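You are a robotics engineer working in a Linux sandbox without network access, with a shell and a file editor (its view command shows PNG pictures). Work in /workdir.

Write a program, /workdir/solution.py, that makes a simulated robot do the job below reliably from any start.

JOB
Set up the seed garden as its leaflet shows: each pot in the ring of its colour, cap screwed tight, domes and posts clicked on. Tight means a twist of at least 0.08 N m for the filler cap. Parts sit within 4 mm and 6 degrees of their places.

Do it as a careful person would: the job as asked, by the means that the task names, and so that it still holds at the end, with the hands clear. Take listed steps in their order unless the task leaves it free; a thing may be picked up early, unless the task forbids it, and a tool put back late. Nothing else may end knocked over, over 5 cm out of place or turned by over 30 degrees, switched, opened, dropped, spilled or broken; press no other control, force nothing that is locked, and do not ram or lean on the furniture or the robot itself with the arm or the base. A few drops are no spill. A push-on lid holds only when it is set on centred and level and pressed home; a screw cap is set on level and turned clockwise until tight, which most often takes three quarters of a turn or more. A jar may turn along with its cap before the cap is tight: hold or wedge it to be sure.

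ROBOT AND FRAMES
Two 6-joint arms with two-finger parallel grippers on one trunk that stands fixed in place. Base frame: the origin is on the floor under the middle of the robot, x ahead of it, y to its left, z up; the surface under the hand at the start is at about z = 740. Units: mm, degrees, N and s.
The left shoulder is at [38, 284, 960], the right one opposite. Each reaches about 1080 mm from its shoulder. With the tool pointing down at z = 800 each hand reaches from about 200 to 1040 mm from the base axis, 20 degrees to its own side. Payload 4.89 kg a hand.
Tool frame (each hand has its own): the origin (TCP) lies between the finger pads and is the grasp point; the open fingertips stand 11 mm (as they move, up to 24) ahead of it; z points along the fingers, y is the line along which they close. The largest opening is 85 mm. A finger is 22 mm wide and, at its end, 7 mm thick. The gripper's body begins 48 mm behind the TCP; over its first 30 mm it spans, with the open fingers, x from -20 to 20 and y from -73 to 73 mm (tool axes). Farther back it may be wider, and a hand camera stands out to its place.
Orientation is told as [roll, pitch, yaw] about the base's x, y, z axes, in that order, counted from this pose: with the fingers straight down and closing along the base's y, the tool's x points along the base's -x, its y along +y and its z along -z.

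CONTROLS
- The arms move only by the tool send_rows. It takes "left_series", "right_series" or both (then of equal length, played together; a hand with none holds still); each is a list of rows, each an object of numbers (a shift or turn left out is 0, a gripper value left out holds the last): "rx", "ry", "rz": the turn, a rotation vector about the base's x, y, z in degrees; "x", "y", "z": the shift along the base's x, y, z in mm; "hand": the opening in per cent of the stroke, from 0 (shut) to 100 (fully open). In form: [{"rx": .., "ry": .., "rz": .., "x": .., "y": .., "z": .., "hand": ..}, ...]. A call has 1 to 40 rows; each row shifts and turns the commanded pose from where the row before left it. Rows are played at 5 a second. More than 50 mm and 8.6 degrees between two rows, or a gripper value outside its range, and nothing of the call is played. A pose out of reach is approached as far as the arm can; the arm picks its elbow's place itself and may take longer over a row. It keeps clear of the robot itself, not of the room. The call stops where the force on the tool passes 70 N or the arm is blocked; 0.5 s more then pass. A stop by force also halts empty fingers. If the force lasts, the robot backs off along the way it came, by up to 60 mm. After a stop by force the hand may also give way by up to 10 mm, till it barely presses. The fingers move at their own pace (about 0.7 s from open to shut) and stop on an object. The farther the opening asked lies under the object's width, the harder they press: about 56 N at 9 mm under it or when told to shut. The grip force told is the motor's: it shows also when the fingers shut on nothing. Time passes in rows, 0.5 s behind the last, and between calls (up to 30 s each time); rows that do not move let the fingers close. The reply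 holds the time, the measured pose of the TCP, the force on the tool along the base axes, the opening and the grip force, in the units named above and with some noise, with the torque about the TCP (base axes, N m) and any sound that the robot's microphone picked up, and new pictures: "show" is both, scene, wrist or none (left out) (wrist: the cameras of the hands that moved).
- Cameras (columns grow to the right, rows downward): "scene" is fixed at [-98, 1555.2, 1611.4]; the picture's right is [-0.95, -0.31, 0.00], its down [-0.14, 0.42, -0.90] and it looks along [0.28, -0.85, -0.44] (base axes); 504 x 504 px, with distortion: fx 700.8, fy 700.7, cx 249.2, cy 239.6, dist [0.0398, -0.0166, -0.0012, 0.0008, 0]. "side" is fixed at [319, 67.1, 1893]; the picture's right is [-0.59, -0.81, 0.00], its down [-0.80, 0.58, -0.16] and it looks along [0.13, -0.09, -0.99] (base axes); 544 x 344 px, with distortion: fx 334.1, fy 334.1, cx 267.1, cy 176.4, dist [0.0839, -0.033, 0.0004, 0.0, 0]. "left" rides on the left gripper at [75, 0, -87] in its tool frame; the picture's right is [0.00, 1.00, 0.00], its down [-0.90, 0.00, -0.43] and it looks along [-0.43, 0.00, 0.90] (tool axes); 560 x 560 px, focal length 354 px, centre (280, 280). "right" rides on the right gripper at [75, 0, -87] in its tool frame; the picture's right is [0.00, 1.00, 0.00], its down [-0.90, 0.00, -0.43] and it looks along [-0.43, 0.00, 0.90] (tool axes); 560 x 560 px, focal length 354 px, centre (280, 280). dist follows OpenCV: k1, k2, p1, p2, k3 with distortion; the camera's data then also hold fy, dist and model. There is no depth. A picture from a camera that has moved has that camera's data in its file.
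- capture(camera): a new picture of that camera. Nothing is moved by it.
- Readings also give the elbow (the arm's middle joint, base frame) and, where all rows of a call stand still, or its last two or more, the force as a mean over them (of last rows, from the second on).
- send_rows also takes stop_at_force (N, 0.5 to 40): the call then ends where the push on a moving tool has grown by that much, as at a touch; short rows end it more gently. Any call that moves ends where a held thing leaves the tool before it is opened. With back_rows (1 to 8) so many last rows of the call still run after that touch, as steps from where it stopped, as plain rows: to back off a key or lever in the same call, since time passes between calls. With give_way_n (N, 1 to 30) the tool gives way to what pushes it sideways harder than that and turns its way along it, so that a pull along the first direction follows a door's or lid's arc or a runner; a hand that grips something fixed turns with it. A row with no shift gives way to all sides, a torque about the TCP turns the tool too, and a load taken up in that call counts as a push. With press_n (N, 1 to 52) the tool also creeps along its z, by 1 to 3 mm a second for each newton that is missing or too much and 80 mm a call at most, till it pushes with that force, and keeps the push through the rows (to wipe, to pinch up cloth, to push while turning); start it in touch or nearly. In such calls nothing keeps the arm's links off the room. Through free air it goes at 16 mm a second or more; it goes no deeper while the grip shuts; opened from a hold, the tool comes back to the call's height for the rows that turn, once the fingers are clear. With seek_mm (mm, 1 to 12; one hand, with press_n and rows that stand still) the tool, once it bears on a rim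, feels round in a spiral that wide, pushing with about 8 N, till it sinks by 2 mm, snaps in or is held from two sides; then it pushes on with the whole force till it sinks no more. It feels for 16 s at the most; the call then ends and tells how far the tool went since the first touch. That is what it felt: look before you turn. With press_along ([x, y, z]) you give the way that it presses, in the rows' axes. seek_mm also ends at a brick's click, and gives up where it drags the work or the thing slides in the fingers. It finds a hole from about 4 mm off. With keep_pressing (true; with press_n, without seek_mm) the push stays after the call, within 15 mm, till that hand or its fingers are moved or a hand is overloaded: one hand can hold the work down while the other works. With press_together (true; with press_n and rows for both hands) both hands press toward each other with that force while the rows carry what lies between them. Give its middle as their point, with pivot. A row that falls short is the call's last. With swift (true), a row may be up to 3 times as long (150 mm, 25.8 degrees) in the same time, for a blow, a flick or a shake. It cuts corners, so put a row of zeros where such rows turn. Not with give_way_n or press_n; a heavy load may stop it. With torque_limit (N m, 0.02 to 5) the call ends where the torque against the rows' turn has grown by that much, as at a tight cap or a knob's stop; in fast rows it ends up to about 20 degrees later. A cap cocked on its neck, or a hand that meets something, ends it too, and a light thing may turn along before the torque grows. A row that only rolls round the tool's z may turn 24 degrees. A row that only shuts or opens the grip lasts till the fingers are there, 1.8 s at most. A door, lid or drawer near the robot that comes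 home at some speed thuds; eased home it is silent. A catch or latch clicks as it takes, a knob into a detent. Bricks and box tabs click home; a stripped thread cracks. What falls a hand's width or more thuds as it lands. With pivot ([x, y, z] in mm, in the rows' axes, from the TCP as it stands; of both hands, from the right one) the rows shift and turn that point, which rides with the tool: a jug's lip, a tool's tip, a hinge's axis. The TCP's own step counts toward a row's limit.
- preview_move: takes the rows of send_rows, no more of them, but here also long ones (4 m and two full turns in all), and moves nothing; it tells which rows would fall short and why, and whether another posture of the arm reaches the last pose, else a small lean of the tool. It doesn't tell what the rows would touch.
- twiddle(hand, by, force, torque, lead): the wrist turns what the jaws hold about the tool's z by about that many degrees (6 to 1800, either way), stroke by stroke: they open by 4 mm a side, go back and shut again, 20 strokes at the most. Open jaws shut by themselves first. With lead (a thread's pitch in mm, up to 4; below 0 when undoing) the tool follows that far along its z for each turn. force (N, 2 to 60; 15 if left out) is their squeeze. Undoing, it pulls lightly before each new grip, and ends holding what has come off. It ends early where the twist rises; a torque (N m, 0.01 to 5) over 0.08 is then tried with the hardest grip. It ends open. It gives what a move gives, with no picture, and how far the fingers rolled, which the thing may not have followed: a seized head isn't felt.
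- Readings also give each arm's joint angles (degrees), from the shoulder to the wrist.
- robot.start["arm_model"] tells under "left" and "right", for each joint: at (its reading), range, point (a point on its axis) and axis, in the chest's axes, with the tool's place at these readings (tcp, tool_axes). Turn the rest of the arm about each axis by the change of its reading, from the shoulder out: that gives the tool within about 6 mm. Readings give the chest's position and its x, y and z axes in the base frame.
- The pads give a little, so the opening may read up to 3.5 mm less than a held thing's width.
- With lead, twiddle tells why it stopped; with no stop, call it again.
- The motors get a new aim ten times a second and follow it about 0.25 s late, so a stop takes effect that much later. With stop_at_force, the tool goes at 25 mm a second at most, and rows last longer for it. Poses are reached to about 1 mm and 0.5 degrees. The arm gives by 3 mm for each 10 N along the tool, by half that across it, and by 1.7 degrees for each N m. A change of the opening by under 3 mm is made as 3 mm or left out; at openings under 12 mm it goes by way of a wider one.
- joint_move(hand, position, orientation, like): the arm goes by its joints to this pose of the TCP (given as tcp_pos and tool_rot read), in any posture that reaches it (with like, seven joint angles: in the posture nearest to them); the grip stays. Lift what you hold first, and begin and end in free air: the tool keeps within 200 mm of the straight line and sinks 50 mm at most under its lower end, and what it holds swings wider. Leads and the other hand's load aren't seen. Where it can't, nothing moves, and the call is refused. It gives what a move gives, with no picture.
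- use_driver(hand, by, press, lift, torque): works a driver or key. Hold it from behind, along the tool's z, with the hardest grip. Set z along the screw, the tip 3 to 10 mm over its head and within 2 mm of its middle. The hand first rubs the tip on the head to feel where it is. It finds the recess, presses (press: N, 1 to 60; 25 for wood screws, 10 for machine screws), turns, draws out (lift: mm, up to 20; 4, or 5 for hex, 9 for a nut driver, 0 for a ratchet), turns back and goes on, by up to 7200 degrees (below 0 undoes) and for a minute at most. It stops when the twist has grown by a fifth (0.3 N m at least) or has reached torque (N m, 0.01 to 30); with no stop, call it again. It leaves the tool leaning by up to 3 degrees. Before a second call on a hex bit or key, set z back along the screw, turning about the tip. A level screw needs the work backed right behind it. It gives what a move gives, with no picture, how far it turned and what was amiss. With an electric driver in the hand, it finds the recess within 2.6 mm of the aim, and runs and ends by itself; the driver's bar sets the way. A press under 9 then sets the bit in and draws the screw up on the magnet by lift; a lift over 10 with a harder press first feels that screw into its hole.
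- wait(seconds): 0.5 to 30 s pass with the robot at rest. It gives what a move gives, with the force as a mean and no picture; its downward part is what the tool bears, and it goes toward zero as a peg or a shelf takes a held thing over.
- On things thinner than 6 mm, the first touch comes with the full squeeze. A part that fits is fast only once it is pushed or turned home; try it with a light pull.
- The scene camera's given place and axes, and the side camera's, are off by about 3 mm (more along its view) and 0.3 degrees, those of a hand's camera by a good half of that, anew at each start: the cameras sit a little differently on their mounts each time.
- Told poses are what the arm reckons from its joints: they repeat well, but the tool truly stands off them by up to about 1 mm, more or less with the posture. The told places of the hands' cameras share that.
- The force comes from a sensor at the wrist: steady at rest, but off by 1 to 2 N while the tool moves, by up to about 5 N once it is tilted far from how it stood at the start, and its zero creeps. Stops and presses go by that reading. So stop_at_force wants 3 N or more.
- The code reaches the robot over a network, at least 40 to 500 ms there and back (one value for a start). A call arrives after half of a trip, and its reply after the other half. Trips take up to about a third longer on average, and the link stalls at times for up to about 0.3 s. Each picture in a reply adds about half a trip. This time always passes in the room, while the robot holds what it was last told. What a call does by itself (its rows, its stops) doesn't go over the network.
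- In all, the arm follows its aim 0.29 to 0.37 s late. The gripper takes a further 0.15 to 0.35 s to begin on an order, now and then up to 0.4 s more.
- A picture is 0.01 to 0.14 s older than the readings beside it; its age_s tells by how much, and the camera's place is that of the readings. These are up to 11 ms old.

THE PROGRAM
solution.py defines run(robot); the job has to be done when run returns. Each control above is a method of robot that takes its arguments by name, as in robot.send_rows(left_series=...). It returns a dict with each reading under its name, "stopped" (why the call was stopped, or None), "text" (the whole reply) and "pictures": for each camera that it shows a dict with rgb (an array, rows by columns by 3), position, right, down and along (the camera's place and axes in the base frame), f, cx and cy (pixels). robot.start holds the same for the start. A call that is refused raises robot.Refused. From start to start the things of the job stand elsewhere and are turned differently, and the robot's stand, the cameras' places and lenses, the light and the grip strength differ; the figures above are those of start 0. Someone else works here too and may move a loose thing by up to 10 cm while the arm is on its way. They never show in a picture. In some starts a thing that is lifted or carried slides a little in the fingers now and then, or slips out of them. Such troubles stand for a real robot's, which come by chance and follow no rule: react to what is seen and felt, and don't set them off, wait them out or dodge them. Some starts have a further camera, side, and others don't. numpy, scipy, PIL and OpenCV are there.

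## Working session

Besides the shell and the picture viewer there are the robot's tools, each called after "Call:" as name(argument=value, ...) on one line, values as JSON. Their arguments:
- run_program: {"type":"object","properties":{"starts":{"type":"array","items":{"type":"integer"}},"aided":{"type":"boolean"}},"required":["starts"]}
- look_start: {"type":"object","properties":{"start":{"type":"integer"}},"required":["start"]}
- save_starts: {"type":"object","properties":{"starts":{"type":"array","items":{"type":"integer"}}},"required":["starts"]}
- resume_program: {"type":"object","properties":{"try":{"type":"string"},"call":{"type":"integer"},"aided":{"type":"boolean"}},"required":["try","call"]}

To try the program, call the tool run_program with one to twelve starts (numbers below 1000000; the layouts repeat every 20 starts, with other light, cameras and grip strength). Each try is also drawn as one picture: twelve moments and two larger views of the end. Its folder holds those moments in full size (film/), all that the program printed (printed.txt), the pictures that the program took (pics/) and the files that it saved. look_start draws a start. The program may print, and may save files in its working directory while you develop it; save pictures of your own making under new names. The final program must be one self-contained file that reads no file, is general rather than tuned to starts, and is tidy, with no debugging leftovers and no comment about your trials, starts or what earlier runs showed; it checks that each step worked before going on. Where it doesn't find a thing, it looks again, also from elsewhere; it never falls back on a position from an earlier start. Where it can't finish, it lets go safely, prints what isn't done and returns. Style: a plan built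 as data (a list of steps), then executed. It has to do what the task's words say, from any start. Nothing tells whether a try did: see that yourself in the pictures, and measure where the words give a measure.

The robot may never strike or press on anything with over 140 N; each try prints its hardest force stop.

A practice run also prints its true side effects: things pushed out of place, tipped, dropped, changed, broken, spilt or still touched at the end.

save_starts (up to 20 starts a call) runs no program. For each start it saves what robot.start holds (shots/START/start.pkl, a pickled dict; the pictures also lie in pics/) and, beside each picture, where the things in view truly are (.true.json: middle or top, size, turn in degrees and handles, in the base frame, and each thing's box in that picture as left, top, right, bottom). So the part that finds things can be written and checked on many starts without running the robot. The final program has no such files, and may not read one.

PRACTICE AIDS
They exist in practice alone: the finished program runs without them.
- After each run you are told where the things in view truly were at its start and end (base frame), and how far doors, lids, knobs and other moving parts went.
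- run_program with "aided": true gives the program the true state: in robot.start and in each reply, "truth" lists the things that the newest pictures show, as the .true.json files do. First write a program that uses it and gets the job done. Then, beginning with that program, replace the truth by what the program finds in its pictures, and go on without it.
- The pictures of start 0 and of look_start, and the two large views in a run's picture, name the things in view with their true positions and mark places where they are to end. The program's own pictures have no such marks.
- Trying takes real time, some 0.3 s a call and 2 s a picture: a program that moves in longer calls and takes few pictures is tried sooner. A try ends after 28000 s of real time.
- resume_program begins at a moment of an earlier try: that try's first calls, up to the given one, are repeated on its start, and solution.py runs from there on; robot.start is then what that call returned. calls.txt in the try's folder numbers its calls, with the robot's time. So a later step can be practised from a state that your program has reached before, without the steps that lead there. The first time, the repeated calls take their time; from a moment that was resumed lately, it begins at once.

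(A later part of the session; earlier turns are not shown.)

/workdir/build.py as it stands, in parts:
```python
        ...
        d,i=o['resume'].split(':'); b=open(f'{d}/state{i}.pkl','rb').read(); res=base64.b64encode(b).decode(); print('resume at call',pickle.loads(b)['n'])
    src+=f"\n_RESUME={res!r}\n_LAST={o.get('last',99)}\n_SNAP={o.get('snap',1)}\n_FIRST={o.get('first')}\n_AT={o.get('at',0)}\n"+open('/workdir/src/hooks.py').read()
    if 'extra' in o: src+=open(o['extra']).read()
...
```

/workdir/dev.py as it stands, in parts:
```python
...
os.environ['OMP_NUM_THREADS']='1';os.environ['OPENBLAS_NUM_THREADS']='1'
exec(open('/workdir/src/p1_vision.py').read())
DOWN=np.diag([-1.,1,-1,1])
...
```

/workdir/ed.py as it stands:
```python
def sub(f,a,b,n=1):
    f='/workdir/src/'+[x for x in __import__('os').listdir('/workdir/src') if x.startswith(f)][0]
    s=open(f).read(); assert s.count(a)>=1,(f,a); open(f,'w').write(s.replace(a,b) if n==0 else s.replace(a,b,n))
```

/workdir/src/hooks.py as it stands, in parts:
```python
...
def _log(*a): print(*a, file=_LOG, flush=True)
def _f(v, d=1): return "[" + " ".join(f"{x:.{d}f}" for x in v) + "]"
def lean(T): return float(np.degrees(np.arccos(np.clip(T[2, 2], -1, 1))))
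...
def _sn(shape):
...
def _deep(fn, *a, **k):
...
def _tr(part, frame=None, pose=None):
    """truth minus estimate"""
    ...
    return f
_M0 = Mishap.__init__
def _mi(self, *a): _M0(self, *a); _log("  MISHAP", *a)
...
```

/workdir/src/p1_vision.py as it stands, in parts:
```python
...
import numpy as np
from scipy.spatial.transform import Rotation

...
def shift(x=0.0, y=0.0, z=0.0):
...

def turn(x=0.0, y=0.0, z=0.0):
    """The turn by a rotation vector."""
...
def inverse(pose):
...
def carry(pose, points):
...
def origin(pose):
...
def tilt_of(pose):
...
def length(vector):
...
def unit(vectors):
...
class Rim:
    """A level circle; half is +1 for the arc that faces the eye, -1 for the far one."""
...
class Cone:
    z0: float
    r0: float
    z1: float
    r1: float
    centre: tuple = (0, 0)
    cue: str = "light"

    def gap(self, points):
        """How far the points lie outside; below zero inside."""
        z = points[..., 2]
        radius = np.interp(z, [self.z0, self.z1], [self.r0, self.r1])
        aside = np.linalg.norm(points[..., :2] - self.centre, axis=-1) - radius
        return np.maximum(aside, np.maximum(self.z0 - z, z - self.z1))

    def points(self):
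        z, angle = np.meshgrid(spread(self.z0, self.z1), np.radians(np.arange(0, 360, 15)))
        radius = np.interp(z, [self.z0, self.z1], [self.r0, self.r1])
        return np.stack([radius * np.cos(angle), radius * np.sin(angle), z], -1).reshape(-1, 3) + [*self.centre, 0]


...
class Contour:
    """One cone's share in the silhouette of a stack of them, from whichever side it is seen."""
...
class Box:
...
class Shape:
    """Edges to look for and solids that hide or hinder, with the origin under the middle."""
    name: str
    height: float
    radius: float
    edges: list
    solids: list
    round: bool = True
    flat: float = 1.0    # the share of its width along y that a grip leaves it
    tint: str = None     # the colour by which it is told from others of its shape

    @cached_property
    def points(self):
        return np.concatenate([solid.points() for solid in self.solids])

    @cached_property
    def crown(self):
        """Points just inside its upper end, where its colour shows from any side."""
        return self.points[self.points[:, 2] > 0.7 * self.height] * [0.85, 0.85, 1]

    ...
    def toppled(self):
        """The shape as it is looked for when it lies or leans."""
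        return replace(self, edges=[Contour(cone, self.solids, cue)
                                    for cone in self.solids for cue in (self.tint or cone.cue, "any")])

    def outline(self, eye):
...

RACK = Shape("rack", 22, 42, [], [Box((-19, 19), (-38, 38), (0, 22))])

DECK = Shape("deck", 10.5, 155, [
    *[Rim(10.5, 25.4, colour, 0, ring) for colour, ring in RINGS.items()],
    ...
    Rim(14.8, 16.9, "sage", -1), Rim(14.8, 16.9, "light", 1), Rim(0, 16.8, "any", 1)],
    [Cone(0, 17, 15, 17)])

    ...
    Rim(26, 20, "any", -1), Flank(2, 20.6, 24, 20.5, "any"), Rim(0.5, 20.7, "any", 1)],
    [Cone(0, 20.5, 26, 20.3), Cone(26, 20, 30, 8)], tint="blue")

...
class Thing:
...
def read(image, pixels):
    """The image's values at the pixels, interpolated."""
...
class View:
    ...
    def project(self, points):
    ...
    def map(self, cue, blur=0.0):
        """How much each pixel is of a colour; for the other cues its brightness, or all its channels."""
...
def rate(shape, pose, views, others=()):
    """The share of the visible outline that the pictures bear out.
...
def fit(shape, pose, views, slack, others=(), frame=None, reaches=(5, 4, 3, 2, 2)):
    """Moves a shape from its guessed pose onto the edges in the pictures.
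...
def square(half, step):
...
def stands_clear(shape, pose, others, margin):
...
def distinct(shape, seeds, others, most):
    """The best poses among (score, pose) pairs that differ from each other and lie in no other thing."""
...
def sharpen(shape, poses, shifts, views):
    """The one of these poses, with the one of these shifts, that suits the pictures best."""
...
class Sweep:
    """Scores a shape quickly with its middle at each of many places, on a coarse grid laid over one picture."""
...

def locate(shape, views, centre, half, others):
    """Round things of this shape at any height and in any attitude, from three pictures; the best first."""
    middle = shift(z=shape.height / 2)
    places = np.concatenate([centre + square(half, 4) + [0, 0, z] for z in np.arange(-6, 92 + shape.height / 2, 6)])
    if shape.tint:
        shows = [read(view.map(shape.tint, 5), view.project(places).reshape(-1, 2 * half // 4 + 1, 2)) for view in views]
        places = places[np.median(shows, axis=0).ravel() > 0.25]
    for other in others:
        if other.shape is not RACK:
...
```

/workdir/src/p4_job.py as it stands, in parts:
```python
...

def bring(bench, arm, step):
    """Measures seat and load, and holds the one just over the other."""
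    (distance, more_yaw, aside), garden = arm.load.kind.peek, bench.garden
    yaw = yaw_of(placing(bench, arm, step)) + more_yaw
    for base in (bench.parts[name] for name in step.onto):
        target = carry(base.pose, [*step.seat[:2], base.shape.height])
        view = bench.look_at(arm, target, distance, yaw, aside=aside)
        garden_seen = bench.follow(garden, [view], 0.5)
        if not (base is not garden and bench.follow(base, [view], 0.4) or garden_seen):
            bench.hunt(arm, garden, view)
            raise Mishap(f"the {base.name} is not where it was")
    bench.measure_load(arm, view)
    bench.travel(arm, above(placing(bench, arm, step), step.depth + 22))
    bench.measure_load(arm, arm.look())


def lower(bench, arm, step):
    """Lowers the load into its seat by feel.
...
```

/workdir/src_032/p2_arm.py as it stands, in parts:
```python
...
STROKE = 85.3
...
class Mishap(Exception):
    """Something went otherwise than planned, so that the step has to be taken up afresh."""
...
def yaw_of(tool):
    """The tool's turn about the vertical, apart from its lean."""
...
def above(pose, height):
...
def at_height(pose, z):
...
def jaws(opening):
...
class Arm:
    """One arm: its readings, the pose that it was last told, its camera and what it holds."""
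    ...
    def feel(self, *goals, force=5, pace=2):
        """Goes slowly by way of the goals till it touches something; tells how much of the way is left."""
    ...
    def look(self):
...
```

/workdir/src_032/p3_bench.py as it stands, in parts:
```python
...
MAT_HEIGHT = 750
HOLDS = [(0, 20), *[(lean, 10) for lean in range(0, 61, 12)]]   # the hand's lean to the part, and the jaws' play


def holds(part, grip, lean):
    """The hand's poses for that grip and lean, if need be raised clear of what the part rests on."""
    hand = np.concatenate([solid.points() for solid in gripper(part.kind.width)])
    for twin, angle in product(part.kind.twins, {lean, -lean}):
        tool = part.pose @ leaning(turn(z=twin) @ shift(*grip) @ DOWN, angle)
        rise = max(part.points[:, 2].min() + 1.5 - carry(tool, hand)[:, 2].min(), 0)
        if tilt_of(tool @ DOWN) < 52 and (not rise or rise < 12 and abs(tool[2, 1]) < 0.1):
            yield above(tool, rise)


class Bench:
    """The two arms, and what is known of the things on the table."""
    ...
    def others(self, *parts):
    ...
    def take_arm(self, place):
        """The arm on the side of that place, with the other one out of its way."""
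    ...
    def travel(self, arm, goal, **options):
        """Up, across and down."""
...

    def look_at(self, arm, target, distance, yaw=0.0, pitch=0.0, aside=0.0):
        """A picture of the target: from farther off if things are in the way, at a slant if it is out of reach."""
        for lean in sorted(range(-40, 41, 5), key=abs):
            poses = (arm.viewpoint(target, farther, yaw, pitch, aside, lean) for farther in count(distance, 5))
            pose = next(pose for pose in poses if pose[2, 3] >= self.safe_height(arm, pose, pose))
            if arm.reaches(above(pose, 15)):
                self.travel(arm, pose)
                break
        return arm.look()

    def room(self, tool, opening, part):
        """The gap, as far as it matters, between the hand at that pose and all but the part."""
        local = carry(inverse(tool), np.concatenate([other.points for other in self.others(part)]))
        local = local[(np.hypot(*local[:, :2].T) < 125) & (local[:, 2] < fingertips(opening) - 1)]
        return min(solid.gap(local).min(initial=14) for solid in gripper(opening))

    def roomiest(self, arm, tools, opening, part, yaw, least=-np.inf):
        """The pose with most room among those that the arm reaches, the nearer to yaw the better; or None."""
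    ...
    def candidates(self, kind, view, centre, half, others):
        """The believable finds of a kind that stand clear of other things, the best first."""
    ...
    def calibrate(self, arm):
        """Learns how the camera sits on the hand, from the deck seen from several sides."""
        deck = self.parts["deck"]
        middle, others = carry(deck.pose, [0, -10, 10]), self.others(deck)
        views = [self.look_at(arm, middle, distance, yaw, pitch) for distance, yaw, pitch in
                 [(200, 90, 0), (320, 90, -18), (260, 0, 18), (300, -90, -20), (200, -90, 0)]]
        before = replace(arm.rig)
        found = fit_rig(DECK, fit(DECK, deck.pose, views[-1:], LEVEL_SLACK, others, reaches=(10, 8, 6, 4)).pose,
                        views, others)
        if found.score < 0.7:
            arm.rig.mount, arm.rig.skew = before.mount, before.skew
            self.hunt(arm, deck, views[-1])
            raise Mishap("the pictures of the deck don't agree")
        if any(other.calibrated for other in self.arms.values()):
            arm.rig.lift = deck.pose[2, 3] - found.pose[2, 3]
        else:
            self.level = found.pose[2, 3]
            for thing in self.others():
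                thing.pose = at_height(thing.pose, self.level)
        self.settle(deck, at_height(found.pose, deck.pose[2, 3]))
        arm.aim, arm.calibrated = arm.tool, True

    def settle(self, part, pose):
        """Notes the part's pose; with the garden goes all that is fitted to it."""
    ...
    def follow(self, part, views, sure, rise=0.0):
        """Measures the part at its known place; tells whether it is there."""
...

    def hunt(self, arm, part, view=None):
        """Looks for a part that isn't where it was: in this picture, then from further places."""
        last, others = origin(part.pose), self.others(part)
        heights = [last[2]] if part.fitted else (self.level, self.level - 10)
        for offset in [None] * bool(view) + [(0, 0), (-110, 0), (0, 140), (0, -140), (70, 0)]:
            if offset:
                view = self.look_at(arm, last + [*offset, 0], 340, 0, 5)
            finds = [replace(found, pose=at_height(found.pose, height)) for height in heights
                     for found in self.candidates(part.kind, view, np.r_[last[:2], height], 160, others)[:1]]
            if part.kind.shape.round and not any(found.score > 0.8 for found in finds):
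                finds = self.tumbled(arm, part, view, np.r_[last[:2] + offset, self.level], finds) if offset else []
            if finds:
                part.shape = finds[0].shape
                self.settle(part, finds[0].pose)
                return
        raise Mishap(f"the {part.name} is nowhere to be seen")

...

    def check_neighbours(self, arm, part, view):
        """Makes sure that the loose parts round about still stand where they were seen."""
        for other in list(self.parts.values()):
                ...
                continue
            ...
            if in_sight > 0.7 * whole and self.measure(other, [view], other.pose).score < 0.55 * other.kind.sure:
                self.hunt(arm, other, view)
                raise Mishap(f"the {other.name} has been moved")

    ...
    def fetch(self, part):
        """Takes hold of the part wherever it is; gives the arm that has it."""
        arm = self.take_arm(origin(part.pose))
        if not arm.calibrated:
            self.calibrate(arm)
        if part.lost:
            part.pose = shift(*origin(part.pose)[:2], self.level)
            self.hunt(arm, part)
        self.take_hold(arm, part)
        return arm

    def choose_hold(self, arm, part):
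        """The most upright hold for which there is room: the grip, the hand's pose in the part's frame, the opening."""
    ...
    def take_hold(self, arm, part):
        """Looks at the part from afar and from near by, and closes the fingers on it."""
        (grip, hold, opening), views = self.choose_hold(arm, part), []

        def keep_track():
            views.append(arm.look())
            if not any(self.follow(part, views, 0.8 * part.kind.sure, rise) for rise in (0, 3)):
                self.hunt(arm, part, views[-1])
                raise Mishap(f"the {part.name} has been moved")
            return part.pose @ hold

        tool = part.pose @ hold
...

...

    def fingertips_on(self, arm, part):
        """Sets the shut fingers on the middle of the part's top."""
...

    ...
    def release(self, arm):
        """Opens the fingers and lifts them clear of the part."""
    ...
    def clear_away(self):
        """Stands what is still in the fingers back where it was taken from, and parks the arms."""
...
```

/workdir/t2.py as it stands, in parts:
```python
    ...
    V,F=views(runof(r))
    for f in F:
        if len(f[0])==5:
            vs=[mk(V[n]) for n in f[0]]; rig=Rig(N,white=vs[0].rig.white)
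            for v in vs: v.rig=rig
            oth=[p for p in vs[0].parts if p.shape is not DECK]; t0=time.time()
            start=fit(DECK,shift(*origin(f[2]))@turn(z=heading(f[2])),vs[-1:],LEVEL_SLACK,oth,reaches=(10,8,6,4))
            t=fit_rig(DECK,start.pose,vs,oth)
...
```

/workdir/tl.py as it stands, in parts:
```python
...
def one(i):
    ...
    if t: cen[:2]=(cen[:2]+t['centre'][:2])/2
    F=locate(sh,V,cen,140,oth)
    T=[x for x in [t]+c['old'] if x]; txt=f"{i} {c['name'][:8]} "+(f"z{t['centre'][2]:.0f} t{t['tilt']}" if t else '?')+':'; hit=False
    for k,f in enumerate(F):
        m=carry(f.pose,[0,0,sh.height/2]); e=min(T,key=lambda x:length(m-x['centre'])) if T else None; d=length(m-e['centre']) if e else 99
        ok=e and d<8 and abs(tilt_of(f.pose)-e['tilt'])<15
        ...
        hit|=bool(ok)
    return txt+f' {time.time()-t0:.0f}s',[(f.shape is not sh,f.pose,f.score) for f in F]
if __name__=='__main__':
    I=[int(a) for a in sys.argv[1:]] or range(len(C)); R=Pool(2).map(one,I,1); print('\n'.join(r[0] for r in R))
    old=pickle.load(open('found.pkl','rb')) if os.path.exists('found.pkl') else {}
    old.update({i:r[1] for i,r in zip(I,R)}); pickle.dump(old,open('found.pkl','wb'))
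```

```bash
cd /workdir; cat > /tmp/e.py <<'E'
import sys; sys.path.insert(0,'/workdir')
from ed import sub
sub('p1','''    cue: str = "light"

    def gap(self, points):
        """How far''','''    cue: str = None

    def gap(self, points):
        """How far''')
sub('p1','''    tint: str = None     # the colour by which it is told from others of its shape
''','''    tint: str = None     # the colour by which it is told from others of its shape
    mouth: tuple = ()    # the edges of its open end, where its outline doesn't tell that from the other
''')
sub('p1','''        return replace(self, edges=[Contour(cone, self.solids, cue)
                                    for cone in self.solids for cue in (self.tint or cone.cue, "any")])
''','''        return replace(self, edges=[Contour(cone, self.solids, cue)
                                    for cone in self.solids for cue in (cone.cue or self.tint or "light", "any")])
''')
sub('p1','''    [Cone(0, 20.5, 26, 20.3), Cone(26, 20, 30, 8)], tint="blue")''','''    [Cone(0, 20.5, 26, 20.3, cue="any"), Cone(26, 20, 30, 8, cue="any")], tint="blue", mouth=(Rim(0, 17.5, "dark"),))''')
sub('p1','''    [Cone(0, 17, 15, 17)])''','''    [Cone(0, 17, 15, 17, cue="sage")])''')
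s=open('/workdir/src/p1_vision.py').read()
i=s.index('def locate')
s=s[:i]+'''def pin_down(shape, pose, views, others, lean):
    """Fits a round shape from a rough pose, whose tilt may be off by lean; one picture in three may fail it."""
    middle, shifts = shift(z=shape.height / 2), np.array(list(product(range(-4, 5, 2), repeat=3)))
    leans, swing = ((-lean, 0, lean), 4) if lean else ((0,), 0)
    pose = sharpen(shape, [pose @ middle @ turn(*way) @ inverse(middle) for way in product(leans, leans)], shifts, views)
    pose = fit(shape, pose, views, (4, 4, 4, swing, swing, swing), others, pose @ middle, (4, 3, 2, 2)).pose
    score = np.average(sorted(rate(shape, pose, [view], others) for view in views), weights=(1, 3, 2))
    if shape.mouth:
        score += 0.6 * max(rate(replace(shape, edges=shape.mouth, tint=None), pose, views, others) - 0.08, 0)
    return Thing(shape, pose, score - 0.015 * swing)


def locate(shape, views, centre, half, others):
    """Round things of this shape at any height and in any attitude, from three pictures; the best first."""
    places = np.concatenate([centre + square(half, 4) + [0, 0, z] for z in np.arange(-6, 92 + shape.height / 2, 6)])
    if shape.tint:
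        shows = [read(view.map(shape.tint, 5), view.project(places).reshape(half // 2 + 1, -1, 2)) for view in views]
        places = places[np.median(shows, axis=0).ravel() > 0.25]
    for other in others:
        if other.shape is not RACK:
            places = places[other.gap(places) > 3]
    if not len(places):
        return []
    sweeps, seeds, found = [Sweep(view, places) for view in views], [], []
    step = np.degrees(16 / max(shape.height, 2 * shape.radius))
    for tilt in np.linspace(0, 180, round(180 / max(step, 11)) + 1):
        for angle in np.linspace(0, 360, int(360 * np.sin(np.radians(tilt)) / step) + 1, endpoint=False):
            attitude = turn(z=angle) @ turn(y=tilt) @ turn(z=-angle) @ shift(z=-shape.height / 2)
            scores = np.array([sweep.scores(shape.toppled if tilt else shape, attitude) for sweep in sweeps])
            scores = scores.sum(axis=0) - 0.5 * scores.min(axis=0)
            for _ in range(2 if tilt else 8):
                best = places[scores.argmax()]
                seeds.append((scores.max() + 0.2 * (not tilt), shift(*best) @ attitude))
                scores[np.abs(places - best).max(axis=1) < 25] = 0
    for pose in distinct(shape, seeds, others, 16):
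        found.append(pin_down(shape.toppled, pose, views, others, step / 3))
        if tilt_of(found[-1].pose) < 12:
            upright = shift(*carry(found[-1].pose, [0, 0, shape.height / 2])) @ shift(z=-shape.height / 2)
            found[-1:] = [pin_down(look, upright, views, others, 0) for look in (shape, shape.toppled)]
    found = [thing for thing in found if stands_clear(shape, thing.pose, others, 2)]
    return sorted(found, key=lambda thing: -thing.score)
'''
open('/workdir/src/p1_vision.py','w').write(s)
E
python3 /tmp/e.py; python3 - <<'E'
s=open('/workdir/tl.py').read()
s=s.replace("print('\\n'.join(r[0] for r in R))","print('\\n'.join(r[0] for r in R),flush=True)")
s=s.replace("    for k,f in enumerate(F):\n","    G=[]\n    for f in F:\n        if all(length(origin(f.pose)-origin(g.pose))>10 for g in G): G.append(f)\n    F=G\n    for k,f in enumerate(F):\n")
s=s.replace("f.shape is not sh","tilt_of(f.pose)>1")
open('/workdir/tl.py','w').write(s)
E
export OMP_NUM_THREADS=1 OPENBLAS_NUM_THREADS=1; nohup python3 tl.py $(python3 -c "print(*[i for i in range(68) if i not in (12,26,40,67)])") > tl.out 2>&1 &
cd /workdir; ./lg.sh 33_284 | grep -n -B12 -A25 'slipped' | cut -c1-220 | head -70
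```

```text
160-  #298 t534 r 3 [34.8] -> [496.0 -53.8 872.8] [-0.2 0.7 0.5] F[-0.3 0.1 -0.3] T[-0.020 -0.030 0.020] w35.0 g0.0 
161-     follow deck [303] 0.84 [514.9 43.7 819.4] h-89.6 l0.0 d[0.4 -0.4 0.0] 
162-     sits sponge 1 [303, 300] 0.86 [496.0 -54.6 790.6] h-89.6 l0.0 d[-0.1 -0.0 -1.3] 
163-     sits sponge 1 [303] 0.93 [495.9 -54.4 791.9] h-89.6 l0.0 d[-0.2 0.1 0.0] 
164-== step 9 sponge 2 -> yellow pot  (call 303, real 1238s)
165-  #305 t541 r 7 [44.8] -> [496.2 -260.6 942.0] [0.1 0.3 -0.3] F[-1.0 0.1 -0.4] T[-0.090 -0.160 0.000] w44.8 g0.0 
166-     follow sponge 2 [306] 0.90 [496.5 -260.6 751.2] h0.0 l0.0 d[0.2 0.7 0.0] 
167-  #308 t547 r 19 {saf: 6} -> [496.4 -260.8 855.9] [0.1 0.4 0.2] F[-0.5 0.2 0.3] T[-0.030 -0.080 0.010] w44.8 g0.0 
168-     follow sponge 2 [306, 309] 0.78 [496.2 -260.6 751.2] h0.0 l0.0 d[-0.2 -0.0 0.0] 
169-  #310 t550 r 10 {saf: 6} -> [496.5 -260.7 821.7] [0.1 0.4 0.2] F[-0.7 0.4 -0.4] T[-0.070 -0.110 0.030] w44.8 g0.1 
170-  #311 t552 r 3 [20.3] -> [496.5 -260.7 822.0] [0.1 0.4 0.2] F[-0.8 0.4 0.1] T[-0.040 -0.130 0.020] w21.3 g3.5 
171-  #314 t555 r 19  -> [509.4 -171.7 946.2] [-0.1 0.4 0.2] F[-0.5 0.1 0.0] T[-0.010 -0.090 0.000] w20.1 g0.1 heard: thud | row 11: the held thing left the tool; the commanded pose is now the measured one
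172:  MISHAP the sponge 2 slipped out of the fingers
173-== step 9 sponge 2 -> yellow pot  (call 314, real 1265s)
174-     search sponge #317 z751 1.4s 0.50 [513 -191 751]; 0.45 [569 -245 751]
175-     search sponge #317 z741 1.3s 0.57 [514 -192 741]; 0.00 [499 -29 741]
176-     search sponge #317 z751 6.4s 0.43 [495 -248 760]; 0.30 [482 -238 760]
177-     search sponge #317 z769 7.2s 0.44 [491 -247 778]; 0.39 [517 -170 777]
178-     search sponge #317 z751 2.9s 0.57 [507 -214 754]; 0.51 [517 -214 754]
179-     fit sponge [317, 320] 0.32 [494.9 -248.3 762.6] h68.1 l78.9 d[0.0 0.2 2.6] 
180-     fit sponge [317, 320] 0.00 [482.3 -238.5 758.2] h41.6 l83.8 d[0.2 -0.1 -1.4] 
181-     fit sponge [317, 320] 0.00 [537.3 -272.0 759.8] h-0.7 l87.1 d[2.8 0.4 0.6] 
182-     fit sponge [317, 320] 0.33 [495.7 -249.0 777.8] h67.4 l82.0 d[4.7 -2.2 -0.3] 
183-     fit sponge [317, 320] 0.37 [519.3 -173.4 777.7] h-103.2 l83.2 d[1.8 -3.5 0.4] 
184-     fit sponge [317, 320] 0.28 [493.7 -247.9 777.2] h60.3 l84.4 d[4.5 -2.3 -0.7] 
185-     fit sponge [317, 320] 0.52 [504.3 -223.7 750.7] h82.3 l29.6 d[-3.2 -9.4 -3.3] 
186-     fit sponge [317, 320] 0.39 [513.6 -220.6 750.6] h95.2 l25.6 d[-2.9 -6.2 -3.2] 
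187-     fit sponge [317, 320] 0.00 [489.7 -195.8 753.1] h17.4 l20.9 d[-1.3 0.4 -1.1] 
188-     search sponge #323 z751 1.6s 0.00 [519 -34 751]; 0.00 [356 -183 751]
189-     search sponge #323 z741 1.5s 0.00 [524 -29 741]; 0.00 [357 -187 741]
190-     search sponge #323 z751 5.6s 0.59 [496 -243 760]; 0.51 [534 -188 759]
191-     search sponge #323 z769 4.8s 0.50 [488 -242 778]; 0.00 [524 -189 778]
192-     search sponge #323 z751 2.9s 0.00 [475 -97 754]; 0.00 [500 -249 754]
193-     fit sponge [323, 326] 0.00 [496.1 -242.7 760.9] h54.1 l84.2 d[-0.4 0.2 1.1] 
194-     fit sponge [323, 326] 0.00 [533.7 -188.1 759.2] h-164.5 l89.9 d[-0.2 0.1 -0.0] 
195-     fit sponge [323, 326] 0.00 [538.8 11.9 760.0] h-108.2 l85.8 d[-9.1 3.9 0.4] 
196-     fit sponge [323, 326] 0.33 [487.6 -242.3 778.4] h53.6 l85.3 d[-0.3 0.1 0.7] 
197-     fit sponge [323, 326] 0.00 [523.4 -188.4 779.3] h-122.5 l84.5 d[-0.7 0.4 1.2] 
```

```bash
cd /workdir; cat tl.out; cat > /tmp/e.py <<'E'
import sys; sys.path.insert(0,'/workdir')
from ed import sub
sub('p1','''RACK = Shape("rack", 22, 42, [], [Box((-19, 19), (-38, 38), (0, 22))])
''','''RACK = Shape("rack", 22, 42, [], [Box((-19, 19), (-38, 38), (0, 22))])
LEAFLET = Box((-300, 300), (170, 170), (0, 200))   # in the tank's frame
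''')
sub('p1','''def locate(shape, views, centre, half, others):
    """Round things of this shape at any height and in any attitude, from three pictures; the best first."""
    places = np.concatenate([centre + square(half, 4) + [0, 0, z] for z in np.arange(-6, 92 + shape.height / 2, 6)])
    if shape.tint:
        shows = [read(view.map(shape.tint, 5), view.project(places).reshape(half // 2 + 1, -1, 2)) for view in views]
        places = places[np.median(shows, axis=0).ravel() > 0.25]
''','''def locate(shape, views, centre, half, heights, others):
    """Round things of this shape in any attitude, from three pictures; the best first.

    Their middles lie within half of centre, and between these heights over it."""
    places = np.array([centre + square(half, 4) + [0, 0, z] for z in np.arange(*heights, 6)])
    if shape.tint:
        places = places[np.median([read(view.map(shape.tint, 5), view.project(places)) for view in views], 0) > 0.25]
    places = places.reshape(-1, 3)
''')
s=open('/workdir/src/p3_bench.py').read()
i,j=s.index('    def hunt('),s.index('    def check_neighbours')
s=s[:i]+'''    def hunt(self, arm, part):
        """Looks for a part that isn't where it was; one that slipped may have fallen some way back."""
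        back = (origin(part.home) - origin(part.pose))[:2] * part.lost
        last = origin(part.pose)[:2] + min(length(back), 70) * unit(back)
        for offset in [(0, 0), (-130, 0), (0, 170), (0, -170), (90, 0)]:
            finder = self.find_round if part.kind.shape.round else self.find_flat
            for found in finder(arm, part, np.r_[last + offset, self.level]):
                part.shape = part.kind.shape
                self.settle(part, found.pose)
                return
        raise Mishap(f"the {part.name} is nowhere to be seen")

    def find_flat(self, arm, part, centre):
        """Yields finds of a level part: at its old height in the garden, else on the mat or the table."""
        view = self.look_at(arm, centre, 340, 0, 5)
        for height in [part.pose[2, 3]] if part.fitted else (self.level, self.level - 10):
            for found in self.candidates(part.kind, view, np.r_[centre[:2], height], 160, self.others(part)):
                yield replace(found, pose=at_height(found.pose, height))

    def find_round(self, arm, part, centre):
        """Yields finds of a part that may have tumbled; what isn't plain from afar is looked at from near by."""
        shape, tried = part.kind.shape, []

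        def finds(target, distance, half, heights):
            views = [self.look_at(arm, target, distance, yaw, pitch, opening=STROKE)
                     for yaw, pitch in ((0, 5), (90, -15), (-90, -15))]
            return locate(shape, views, target, half, heights, self.others(part))

        for found in finds(centre, 380, 140, (-6, 92 + shape.height / 2)):
            middle = carry(found.pose, [0, 0, shape.height / 2])
            if found.score < 0.45 or len(tried) == 3 or any(length(middle - other) < 25 for other in tried):
                continue
            tried.append(middle)
            if found.score < 0.85 or tilt_of(found.pose) > 1 or shape.mouth:
                found = next(iter(finds(middle, 220, 24, (-18, 19))), None)
            if found and found.score > 0.58:
                on_mat = tilt_of(found.pose) < 1 and abs(found.pose[2, 3] - self.level) < 4
                yield replace(found, pose=at_height(found.pose, self.level)) if on_mat else found

'''+s[j:]
open('/workdir/src/p3_bench.py','w').write(s)
sub('p3','self.hunt(arm, deck, views[-1])','self.hunt(arm, deck)')
sub('p3','self.hunt(arm, other, view)','self.hunt(arm, other)')
sub('p4','bench.hunt(arm, garden, view)','bench.hunt(arm, garden)')
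sub('p3','''    def look_at(self, arm, target, distance, yaw=0.0, pitch=0.0, aside=0.0):''','''    def look_at(self, arm, target, distance, yaw=0.0, pitch=0.0, aside=0.0, opening=None):''')
sub('p3','''                self.travel(arm, pose)
                break''','''                self.travel(arm, pose, opening=opening)
                break''')
sub('p3','''        local = carry(inverse(tool), np.concatenate([other.points for other in self.others(part)]))
''','''        points = [carry(self.parts["tank"].pose, LEAFLET.points()), *(other.points for other in self.others(part))]
        local = carry(inverse(tool), np.concatenate(points))
''')
sub('p3','''HOLDS = [(0, 20), *[(lean, 10) for lean in range(0, 61, 12)]]   # the hand's lean to the part, and the jaws' play
''','''MOST_TILT = 52    # of the hand, as it takes or lays down a part
MOST_LEAN = 62    # of the hand to a part that it can set in
HOLDS = [(0, 20), *[(lean, 10) for lean in (0, 12, 24, 36, 48, 60, 90, 102, 78, 114, 130)]]   # lean, the jaws' play
''')
sub('p3','if tilt_of(tool @ DOWN) < 52 and','if tilt_of(tool @ DOWN) < MOST_TILT and')
sub('p3','''        arm = self.take_arm(origin(part.pose))
        if not arm.calibrated:
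            self.calibrate(arm)
        if part.lost:
            part.pose = shift(*origin(part.pose)[:2], self.level)
            self.hunt(arm, part)
        self.take_hold(arm, part)
''','''        if part.lost:
            self.hunt(self.working, part)
        arm = self.take_arm(origin(part.pose))
        if not arm.calibrated:
            self.calibrate(arm)
        self.take_hold(arm, part)
''')
sub('p3','''        """Looks at the part from afar and from near by, and closes the fingers on it."""
        (grip, hold, opening), views = self.choose_hold(arm, part), []

        def keep_track():
            views.append(arm.look())
            if not any(self.follow(part, views, 0.8 * part.kind.sure, rise) for rise in (0, 3)):
                self.hunt(arm, part, views[-1])
                raise Mishap(f"the {part.name} has been moved")
''','''        """Closes the fingers on the part; one that stands upright is measured from afar and near by on the way."""
        part.lost = tumbled = tilt_of(part.pose) > 10
        (grip, hold, opening), views = self.choose_hold(arm, part), []

        def keep_track():
            views.append(arm.look())
            if not (tumbled or any(self.follow(part, views, 0.8 * part.kind.sure, rise) for rise in (0, 3))):
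                self.hunt(arm, part)
                raise Mishap(f"the {part.name} has been moved")
''')
sub('p3','''    def fingertips_on(self''','''    def open_spots(self, part):
        """A few places on the mat that lie far from all else, within the bounds of where the kit stood."""
        homes = np.array([origin(other.home)[:2] for other in self.parts.values()])
        spots = np.array(list(product(*map(np.arange, homes.min(axis=0), homes.max(axis=0), (30, 50)))))
        gaps, _ = KDTree(np.concatenate([other.points[:, :2] for other in self.others(part)])).query(spots)
        merits = np.minimum(gaps, 90) - 0.05 * np.hypot(*(spots - origin(part.pose)[:2]).T)
        return [np.r_[spot, self.level] for spot in spots[np.argsort(-merits)[:8]]]

    def lay_aside(self, arm, part):
        """Lays the load on its side in the open, turned so that it can be taken by its top from there."""
        kind = part.kind
        for spot, angle, twin in product(self.open_spots(part), (90, -90, 45, -45, 0), (0, 180)):
            pose = turn(z=angle) @ turn(y=kind.shape.resting_tilt) @ turn(z=twin)
            points = carry(pose, kind.shape.points)
            part.pose = shift(*spot - [*points.mean(axis=0)[:2], points[:, 2].min()]) @ pose
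            tool = part.pose @ inverse(arm.in_hand)
            if tilt_of(tool @ DOWN) < MOST_TILT and all(
                    self.roomiest(arm, tools, kind.width + 10, part, 0, 4) is not None
                    for tools in ([tool], list(holds(part, kind.grip, 48)))):
                self.travel(arm, above(tool, 25))
                arm.feel(above(tool, -12), force=3)
                self.release(arm)
                part.home = part.pose
                return

    def fingertips_on(self''')
sub('p1','from scipy.spatial.transform import Rotation','from scipy.spatial import KDTree\nfrom scipy.spatial.transform import Rotation')
sub('p4','''        bring(bench, arm, step)
        lower(bench, arm, step)
''','''        if tilt_of(arm.in_hand @ DOWN) > MOST_LEAN:
            bench.lay_aside(arm, part)
            raise Mishap(f"the {part.name} has to be turned first")
        bring(bench, arm, step)
        lower(bench, arm, step)
''')
E
python3 /tmp/e.py; sed -i 's/F=locate(sh,V,cen,140,oth)/F=locate(sh,V,cen,140,(-6,92+sh.height\/2),oth)/' tl.py; cat dev.py | head -20; cat caps.py
```

```text
import pickle,glob,sys,time,os
os.environ['OMP_NUM_THREADS']='1';os.environ['OPENBLAS_NUM_THREADS']='1'
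exec(open('/workdir/src/p1_vision.py').read())
DOWN=np.diag([-1.,1,-1,1])
def toolpose(p,r):
    T=shift(*p); T[:3,:3]=Rotation.from_euler('xyz',r,degrees=True).as_matrix(); return T@DOWN
def load(f,lens=None):
    p=pickle.load(open(f,'rb'))
    if lens is None:
        lens=Lens(p['white'] if 'white' in p else white_of(p['rgb']))
        if 'mount' in p: lens.mount=p['mount']
    v=View(p,lens,p['tool'] if 'tool' in p else toolpose(p['tcp'],p['rot']),p.get('w',85.3)); v.p=p; return v
def overlay(v,things,others=(),size=560,crop=None,pad=25,label='',dots=True):
    pts=[];cols=[]
    for t in things:
        P,T,O,cu=visible_outline(t.shape,t.pose,v,[o for o in others if o is not t])
        if len(P)==0: continue
        px,n=v.project_edges(P,T,O); off,q=v.find_edges(px,n,cu,2.5); pts.append(px); cols.append(q*np.exp(-(off/1.3)**4))
    pts=np.concatenate(pts) if pts else np.zeros((0,2)); cols=np.concatenate(cols) if cols else []
    m=np.array([279.5,279.5]);k=size/560
import re,glob,sys,numpy as np
for d in sorted(sum([glob.glob(f'runs/{int(r):03d}_start*') for r in sys.argv[1:]],[])):
    L=open(d+'/log.txt').read(); m=re.search(r'== step 2 .*?(?=== step 3|== end)',L,re.S)
    if not m: continue
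    out=[];last=None;tot=0;seat=None
    for l in m[0].split('\n'):
        f=re.search(r'follow deck .*? \[[\d. -]+ ([\d.]+)\] h',l)
        if f and seat is None: seat=float(f[1])+11.8+25.6
        g=re.search(r'-> \[(.*?)\] \[(.*?)\] F\[(.*?)\] T\[(.*?)\]',l)
        if 'MISHAP' in l: out.append('MISHAP')
        if not g or ' wait ' in l: continue
        p,r,F,T=(np.array(x.split(),float) for x in g.groups())
        if 'TOUCH' in l and not out: out.append(f'touch {p[2]-seat:+.1f}')
        if 'press_n' in l and seat:
            tot+=last[1][2]-r[2]
            if 'torque_limit' in l: out.append(f'{tot:.0f}:{last[0][2]-seat:+.1f}>{p[2]-seat:+.1f}'+('!' if 'the torque' in l else '')+f'(m{np.hypot(*T[:2]):.1f})')
            else: fin=(p[2]-seat,T[2])
        last=(p,r)
    print(d[5:].replace('_start','_'),' '.join(out),f'| {tot:.0f} {fin[0]:+.1f} T{fin[1]:.2f}')
```

```bash
cd /workdir; cat > x_slip2.py <<'E'

_pl0 = Arm.play
def _pl(self, rows, **o):
    k = _S.get("drop_row")
    if k and self.load and len(rows) > 8 and not o:
        _S["drop_row"] = None; k = min(k, len(rows) - 4); part, self.load = self.load, None
        rows = [dict(r) for r in rows[:k + 2]]; rows[k - 2].update(jaws(part.kind.width + 25))
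        _pl0(self, rows, **o); self.aim = self.tool; part.pose = self.tool @ self.in_hand; part.lost = True
        _S["dropped"] = True; _log("DROPPED", part.name, k)
        raise Mishap("practice drop")
    return _pl0(self, rows, **o)
Arm.play = _pl
def persist(bench, action, *arguments):
    rng = _S.setdefault("rng", np.random.default_rng(int(abs(bench.robot.start["left_tcp_pos"][0] * 10))))
    nm = arguments[0].part if arguments else ""; _S["dropped"] = False; _S["drop_row"] = None; said = []
    if arguments:
        if not all(bench.parts[n].fitted for n in arguments[0].onto): return True
        if nm not in ("deck", "cap", "lamp bar") and rng.random() < _P: _S["drop_row"] = int(rng.integers(7, 19))
    for n in range(7):
        try:
            action(bench, *arguments)
            if said: print(nm, "ok", n, "|".join(said[1:] if _S["dropped"] else said))
            return True
        except (Mishap, bench.robot.Refused) as mishap:
            said.append(str(mishap).replace("the " + nm, "")[-26:])
            if len(said) > 2 and said[-1] == said[-2] or "nowhere" in said[-1]: break
        except Exception: _log(_tb.format_exc()); said.append("EXC " + _tb.format_exc()[-80:]); break
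    _log("FAILED"); print(nm, "FAILED", "|".join(said[1:])); _S["drop_row"] = None
    try: bench.clear_away()
    except Mishap: pass
    return True
_P = 0.55
E
cat > /tmp/e.py <<'E'
s=open('/workdir/src/hooks.py').read()
s=s.replace('''_M0 = Mishap.__init__''','''_lo0 = locate
def locate(shape, views, centre, half, heights, others):
    t0 = _tm.time(); F = _deep(_lo0, shape, views, centre, half, heights, others); G = []; ns = [v.n for v in views]
    for f in F:
        if all(length(origin(f.pose) - origin(g.pose)) > 10 for g in G): G.append(f)
    P = next(p for p in _S["bench"].parts.values() if p.kind.shape is shape)
    _log(f"     locate {shape.name} {ns} {_tm.time()-t0:.0f}s " + "; ".join(f"{t.score:.2f} {_f(carry(t.pose, [0, 0, shape.height / 2]), 0)} l{lean(t.pose):.0f} az{np.degrees(np.arctan2(t.pose[1, 2], t.pose[0, 2])):.0f}" + _tr(P, pose=t.pose) * (t is G[0]) for t in G[:3]))
    for t in G[:1]: _S["fits"].append((ns, _sn(t.shape), t.pose, t.score, dict(vars(views[0].rig))))
    return F
_ch0 = Bench.choose_hold
def _ch(self, arm, part):
    g, h, o = _ch0(self, arm, part); T = part.pose @ h
    if tilt_of(h @ DOWN) > 3 or tilt_of(part.pose) > 3: _log(f"     hold lean {tilt_of(h @ DOWN):.0f} hand tilt {tilt_of(T @ DOWN):.0f} yaw {yaw_of(T):.0f} room {self.room(T, o, part):.0f}")
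    return g, h, o
Bench.choose_hold = _ch
_M0 = Mishap.__init__''')
open('/workdir/src/hooks.py','w').write(s)
E
python3 /tmp/e.py; python3 build.py dev snap=0 extra=x_slip2.py; sleep 200; cat tl.out
```

```text
(no output)
```

```bash
cd /workdir; for i in $(seq 55); do [ -s tl.out ] && break; sleep 10; done; cat tl.out; ps aux --sort=-%cpu | head -4 | cut -c1-150
```

```text
0 float z756 t108: [0]0.77 t111 OK1 [1]0.46 t142 x z768 38s
1 cap z758 t0: [0]0.87 t0 OK1 [1]0.76 t174 near1 10s
2 orange p z780 t0: [0]0.96 t0 OK1 [1]0.83 t14 OK4 16s
3 purple p z767 t80: [0]0.86 t78 OK1 [1]0.71 t67 OK6 12s
4 sponge 1 z783 t0: [0]0.94 t0 OK1 [1]0.52 t42 near19 18s
5 sponge 3 z783 t0: [0]0.92 t0 OK2 [1]0.51 t0 near17 15s
6 sponge 4 z839 t86: [0]0.93 t0 OK2o [1]0.69 t84 OK1 14s
7 dome 1 ?: [0]0.83 t50 x z774 [1]0.80 t122 x z773 10s
8 dome 2 z771 t98: [0]0.93 t51 x z774 [1]0.91 t130 x z771 [2]0.81 t85 OK4 11s
9 dome 4 z844 t0: [0]0.95 t0 OK1 [1]0.62 t171 near3 10s
10 post 1 ?: [0]0.85 t0 x z828 [1]0.47 t24 x z755 86s
11 post 2 ?: [0]0.59 t91 x z758 [1]0.42 t158 x z737 86s
13 float z790 t0: [0]0.92 t0 OK1 [1]0.52 t0 near18 39s
14 cap z758 t0: [0]0.91 t0 OK1 [1]0.74 t175 near1 10s
15 orange p z780 t0: [0]0.95 t0 OK1 [1]0.81 t15 near5 18s
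16 purple p z782 t25: [0]0.87 t27 OK1 [1]0.82 t13 OK3 11s
17 sponge 1 z761 t85: [0]0.72 t86 OK1 [1]0.58 t101 near2 16s
18 sponge 3 z760 t86: [0]0.73 t82 OK0 [1]0.56 t163 x z735 14s
19 sponge 4 z862 t0: [0]0.88 t0 OK1 [1]0.54 t24 near13 11s
20 dome 1 ?: [0]1.00 t179 x z760 [1]1.00 t0 x z766 11s
21 dome 2 z772 t112: [0]0.98 t116 OK1 [1]0.87 t64 near4 11s
22 dome 3 z765 t0: [0]1.00 t0 x z766 [1]0.99 t0 OK1 10s
23 dome 4 z772 t137: [0]1.12 t140 OK1 [1]0.88 t63 near5o 10s
24 post 1 ?: [0]0.63 t91 x z757 [1]0.60 t37 x z748 85s
25 post 2 ?: [0]0.77 t0 x z828 [1]0.40 t37 x z802 84s
27 float z790 t0: [0]0.92 t0 OK1 [1]0.66 t175 x z732 41s
28 cap z758 t0: [0]0.91 t0 OK1 [1]0.77 t174 near1 9s
29 orange p z767 t80: [0]0.78 t76 OK2 [1]0.57 t57 near5 14s
30 purple p z774 t103: [0]0.68 t104 OK1 [1]0.39 t141 near0 12s
31 sponge 1 z781 t113: [0]0.72 t147 near16 [1]0.44 t0 near17 16s
32 sponge 3 z772 t108: [0]0.70 t148 x z765 [1]0.62 t147 x z800 15s
33 sponge 4 z862 t0: [0]0.90 t0 OK1 [1]0.49 t25 near13 12s
34 dome 1 z783 t0: [0]0.96 t0 OK1 [1]0.91 t177 near6 10s
35 dome 2 ?: [0]0.78 t0 x z845 [1]0.55 t169 x z844 6s
36 dome 3 z765 t0: [0]0.96 t0 OK1 [1]0.91 t0 OK1o 8s
37 dome 4 z771 t145: [0]0.95 t0 OK1o [1]0.86 t177 near5o 8s
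38 post 1 ?: [0]0.83 t0 x z829 [1]0.36 t90 x z767 83s
39 post 2 ?: [0]0.81 t0 x z828 [1]0.53 t0 x z799 86s
41 float z754 t88: [0]0.62 t87 OK1 [1]0.32 t145 x z768 38s
42 cap z758 t0: [0]0.91 t0 OK0 [1]0.77 t176 near1 11s
43 orange p z767 t80: [0]0.82 t79 OK1 [1]0.52 t105 near8 12s
44 purple p z780 t0: [0]0.92 t0 OK1 [1]0.75 t20 near6 12s
45 sponge 1 z772 t61: [0]0.74 t59 OK1 [1]0.55 t77 near2 15s
46 sponge 3 z862 t0: [0]0.89 t0 OK0 [1]0.51 t23 near12 10s
47 sponge 4 z783 t0: [0]0.96 t0 OK1 [1]0.55 t0 near18 13s
48 dome 1 ?: [0]0.98 t0 x z766 [1]0.92 t178 x z760 9s
49 dome 2 z765 t0: [0]0.99 t0 OK1 [1]0.94 t178 near5 9s
50 dome 3 z765 t180: [0]0.99 t0 near7 [1]0.98 t0 x z766 10s
51 dome 4 z765 t0: [0]0.99 t0 near7o [1]0.99 t0 OK1o 9s
52 post 1 ?: [0]0.47 t44 x z895 [1]0.45 t147 x z895 86s
53 post 2 ?: [0]0.80 t0 x z828 [1]0.33 t156 x z791 85s
54 float z790 t0: [0]0.89 t0 OK1 [1]0.53 t163 x z735 39s
55 cap z837 t0: [0]0.81 t0 OK1 [1]0.66 t154 near1 9s
56 orange p z767 t80: [0]0.79 t78 OK2 [1]0.59 t96 near5 16s
57 purple p z757 t80: [0]0.63 t78 OK1 [1]0.48 t50 near9 8s
58 sponge 1 z780 t108: [0]0.60 t110 OK1 [1]0.35 t32 near15 16s
59 sponge 3 z751 t86: [0]0.78 t74 OK4 [1]0.62 t159 x z774 11s
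60 sponge 4 z782 t32: [0]0.63 t0 near18 [1]0.50 t142 x z793 17s
61 dome 1 z765 t0: [0]0.93 t0 OK1 [1]0.88 t176 near5 9s
62 dome 2 ?: [0]0.98 t0 x z766 [1]0.76 t178 x z760 10s
63 dome 3 z765 t180: [0]1.19 t179 OK1 [1]0.97 t0 x z767 11s
64 dome 4 z771 t98: [0]0.97 t0 x z765 [1]0.70 t71 near6 11s
65 post 1 ?: [0]0.43 t144 x z745 [1]0.42 t160 x z794 85s
66 post 2 ?: [0]0.78 t0 x z828 [1]0.30 t91 x z772 86s
USER       PID %CPU %MEM    VSZ   RSS TTY      STAT START   TIME COMMAND
root      9806  0.3  0.0      0     0 ?        I    09:22   0:05 [kdamond.0]
root         1  0.3  0.3  66112 13984 ?        S<Ll Dec29   3:10 /process_api --firecracker-init --addr 0.0.0.0:2024 --max-ws-buffer-size 32768 --bloc
```

```bash
cd /workdir; cat > /tmp/e.py <<'E'
import sys; sys.path.insert(0,'/workdir')
from ed import sub
sub('p1','''def locate(shape, views, centre, half, heights, others):
    """Round things of this shape in any attitude, from three pictures; the best first.

    Their middles lie within half of centre, and between these heights over it."""
    places = np.array([centre + square(half, 4) + [0, 0, z] for z in np.arange(*heights, 6)])
''','''def locate(shape, views, centre, half, level, others):
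    """Round things of this shape in any attitude, with their middles near centre, from three pictures.

    The best come first; lying on the mat, whose height is level, speaks for a find."""
    heights = np.arange(max(centre[2] - half, level - 6), min(centre[2] + half, level + 92 + shape.height / 2), 6)
    places = np.array([np.r_[centre[:2], z] + square(half, 4) for z in heights])
''')
sub('p1','''            scores = scores.sum(axis=0) - 0.5 * scores.min(axis=0)
''','''            scores = scores.sum(axis=0) - 0.5 * scores.min(axis=0)
            scores[places[:, 2] + carry(attitude, shape.points)[:, 2].min() < level - 16] = 0
''')
sub('p1','''    return sorted(found, key=lambda thing: -thing.score)
''','''    return sorted(found, key=lambda thing: -thing.score)
''')
s=open('/workdir/src/p1_vision.py').read()
i=s.rindex('    return sorted(found, key=lambda thing: -thing.score)')
s=s[:i]+'''    return sorted(found, key=lambda thing: -thing.score - 0.07 * (abs(thing.points[:, 2].min() - level) < 3))
'''
open('/workdir/src/p1_vision.py','w').write(s)
sub('p3','''        def finds(target, distance, half, heights):''','''        def finds(target, distance, half):''')
sub('p3','''target, half, heights, self.others(part))''','''target, half, self.level, self.others(part))''')
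sub('p3','''finds(centre, 380, 140, (-6, 92 + shape.height / 2)):''','''finds(centre + [0, 0, 25], 380, 140):''')
sub('p3','''finds(middle, 220, 24, (-18, 19))), None)
            if found and found.score > 0.58:''','''finds(middle, 220, 24)), None)
            if found and found.score > 0.55:''')
E
python3 /tmp/e.py; sed -i 's/F=locate(sh,V,cen,140,(-6,92+sh.height\/2),oth)/F=locate(sh,V,cen+[0,0,25],140,750.5,oth)/' tl.py; python3 build.py dev snap=0 extra=x_slip2.py; python3 tl.py 20 50 31 32
```

```text
20 dome 1 ?: [0]1.00 t0 x z766 [1]1.00 t179 x z760 9s
50 dome 3 z765 t180: [0]0.98 t0 x z766 [1]0.99 t0 near7 9s
31 sponge 1 z781 t113: [0]0.72 t147 near16 [1]0.43 t0 near14 16s
32 sponge 3 z772 t108: [0]0.67 t117 OK1o [1]0.62 t147 x z800 16s
```

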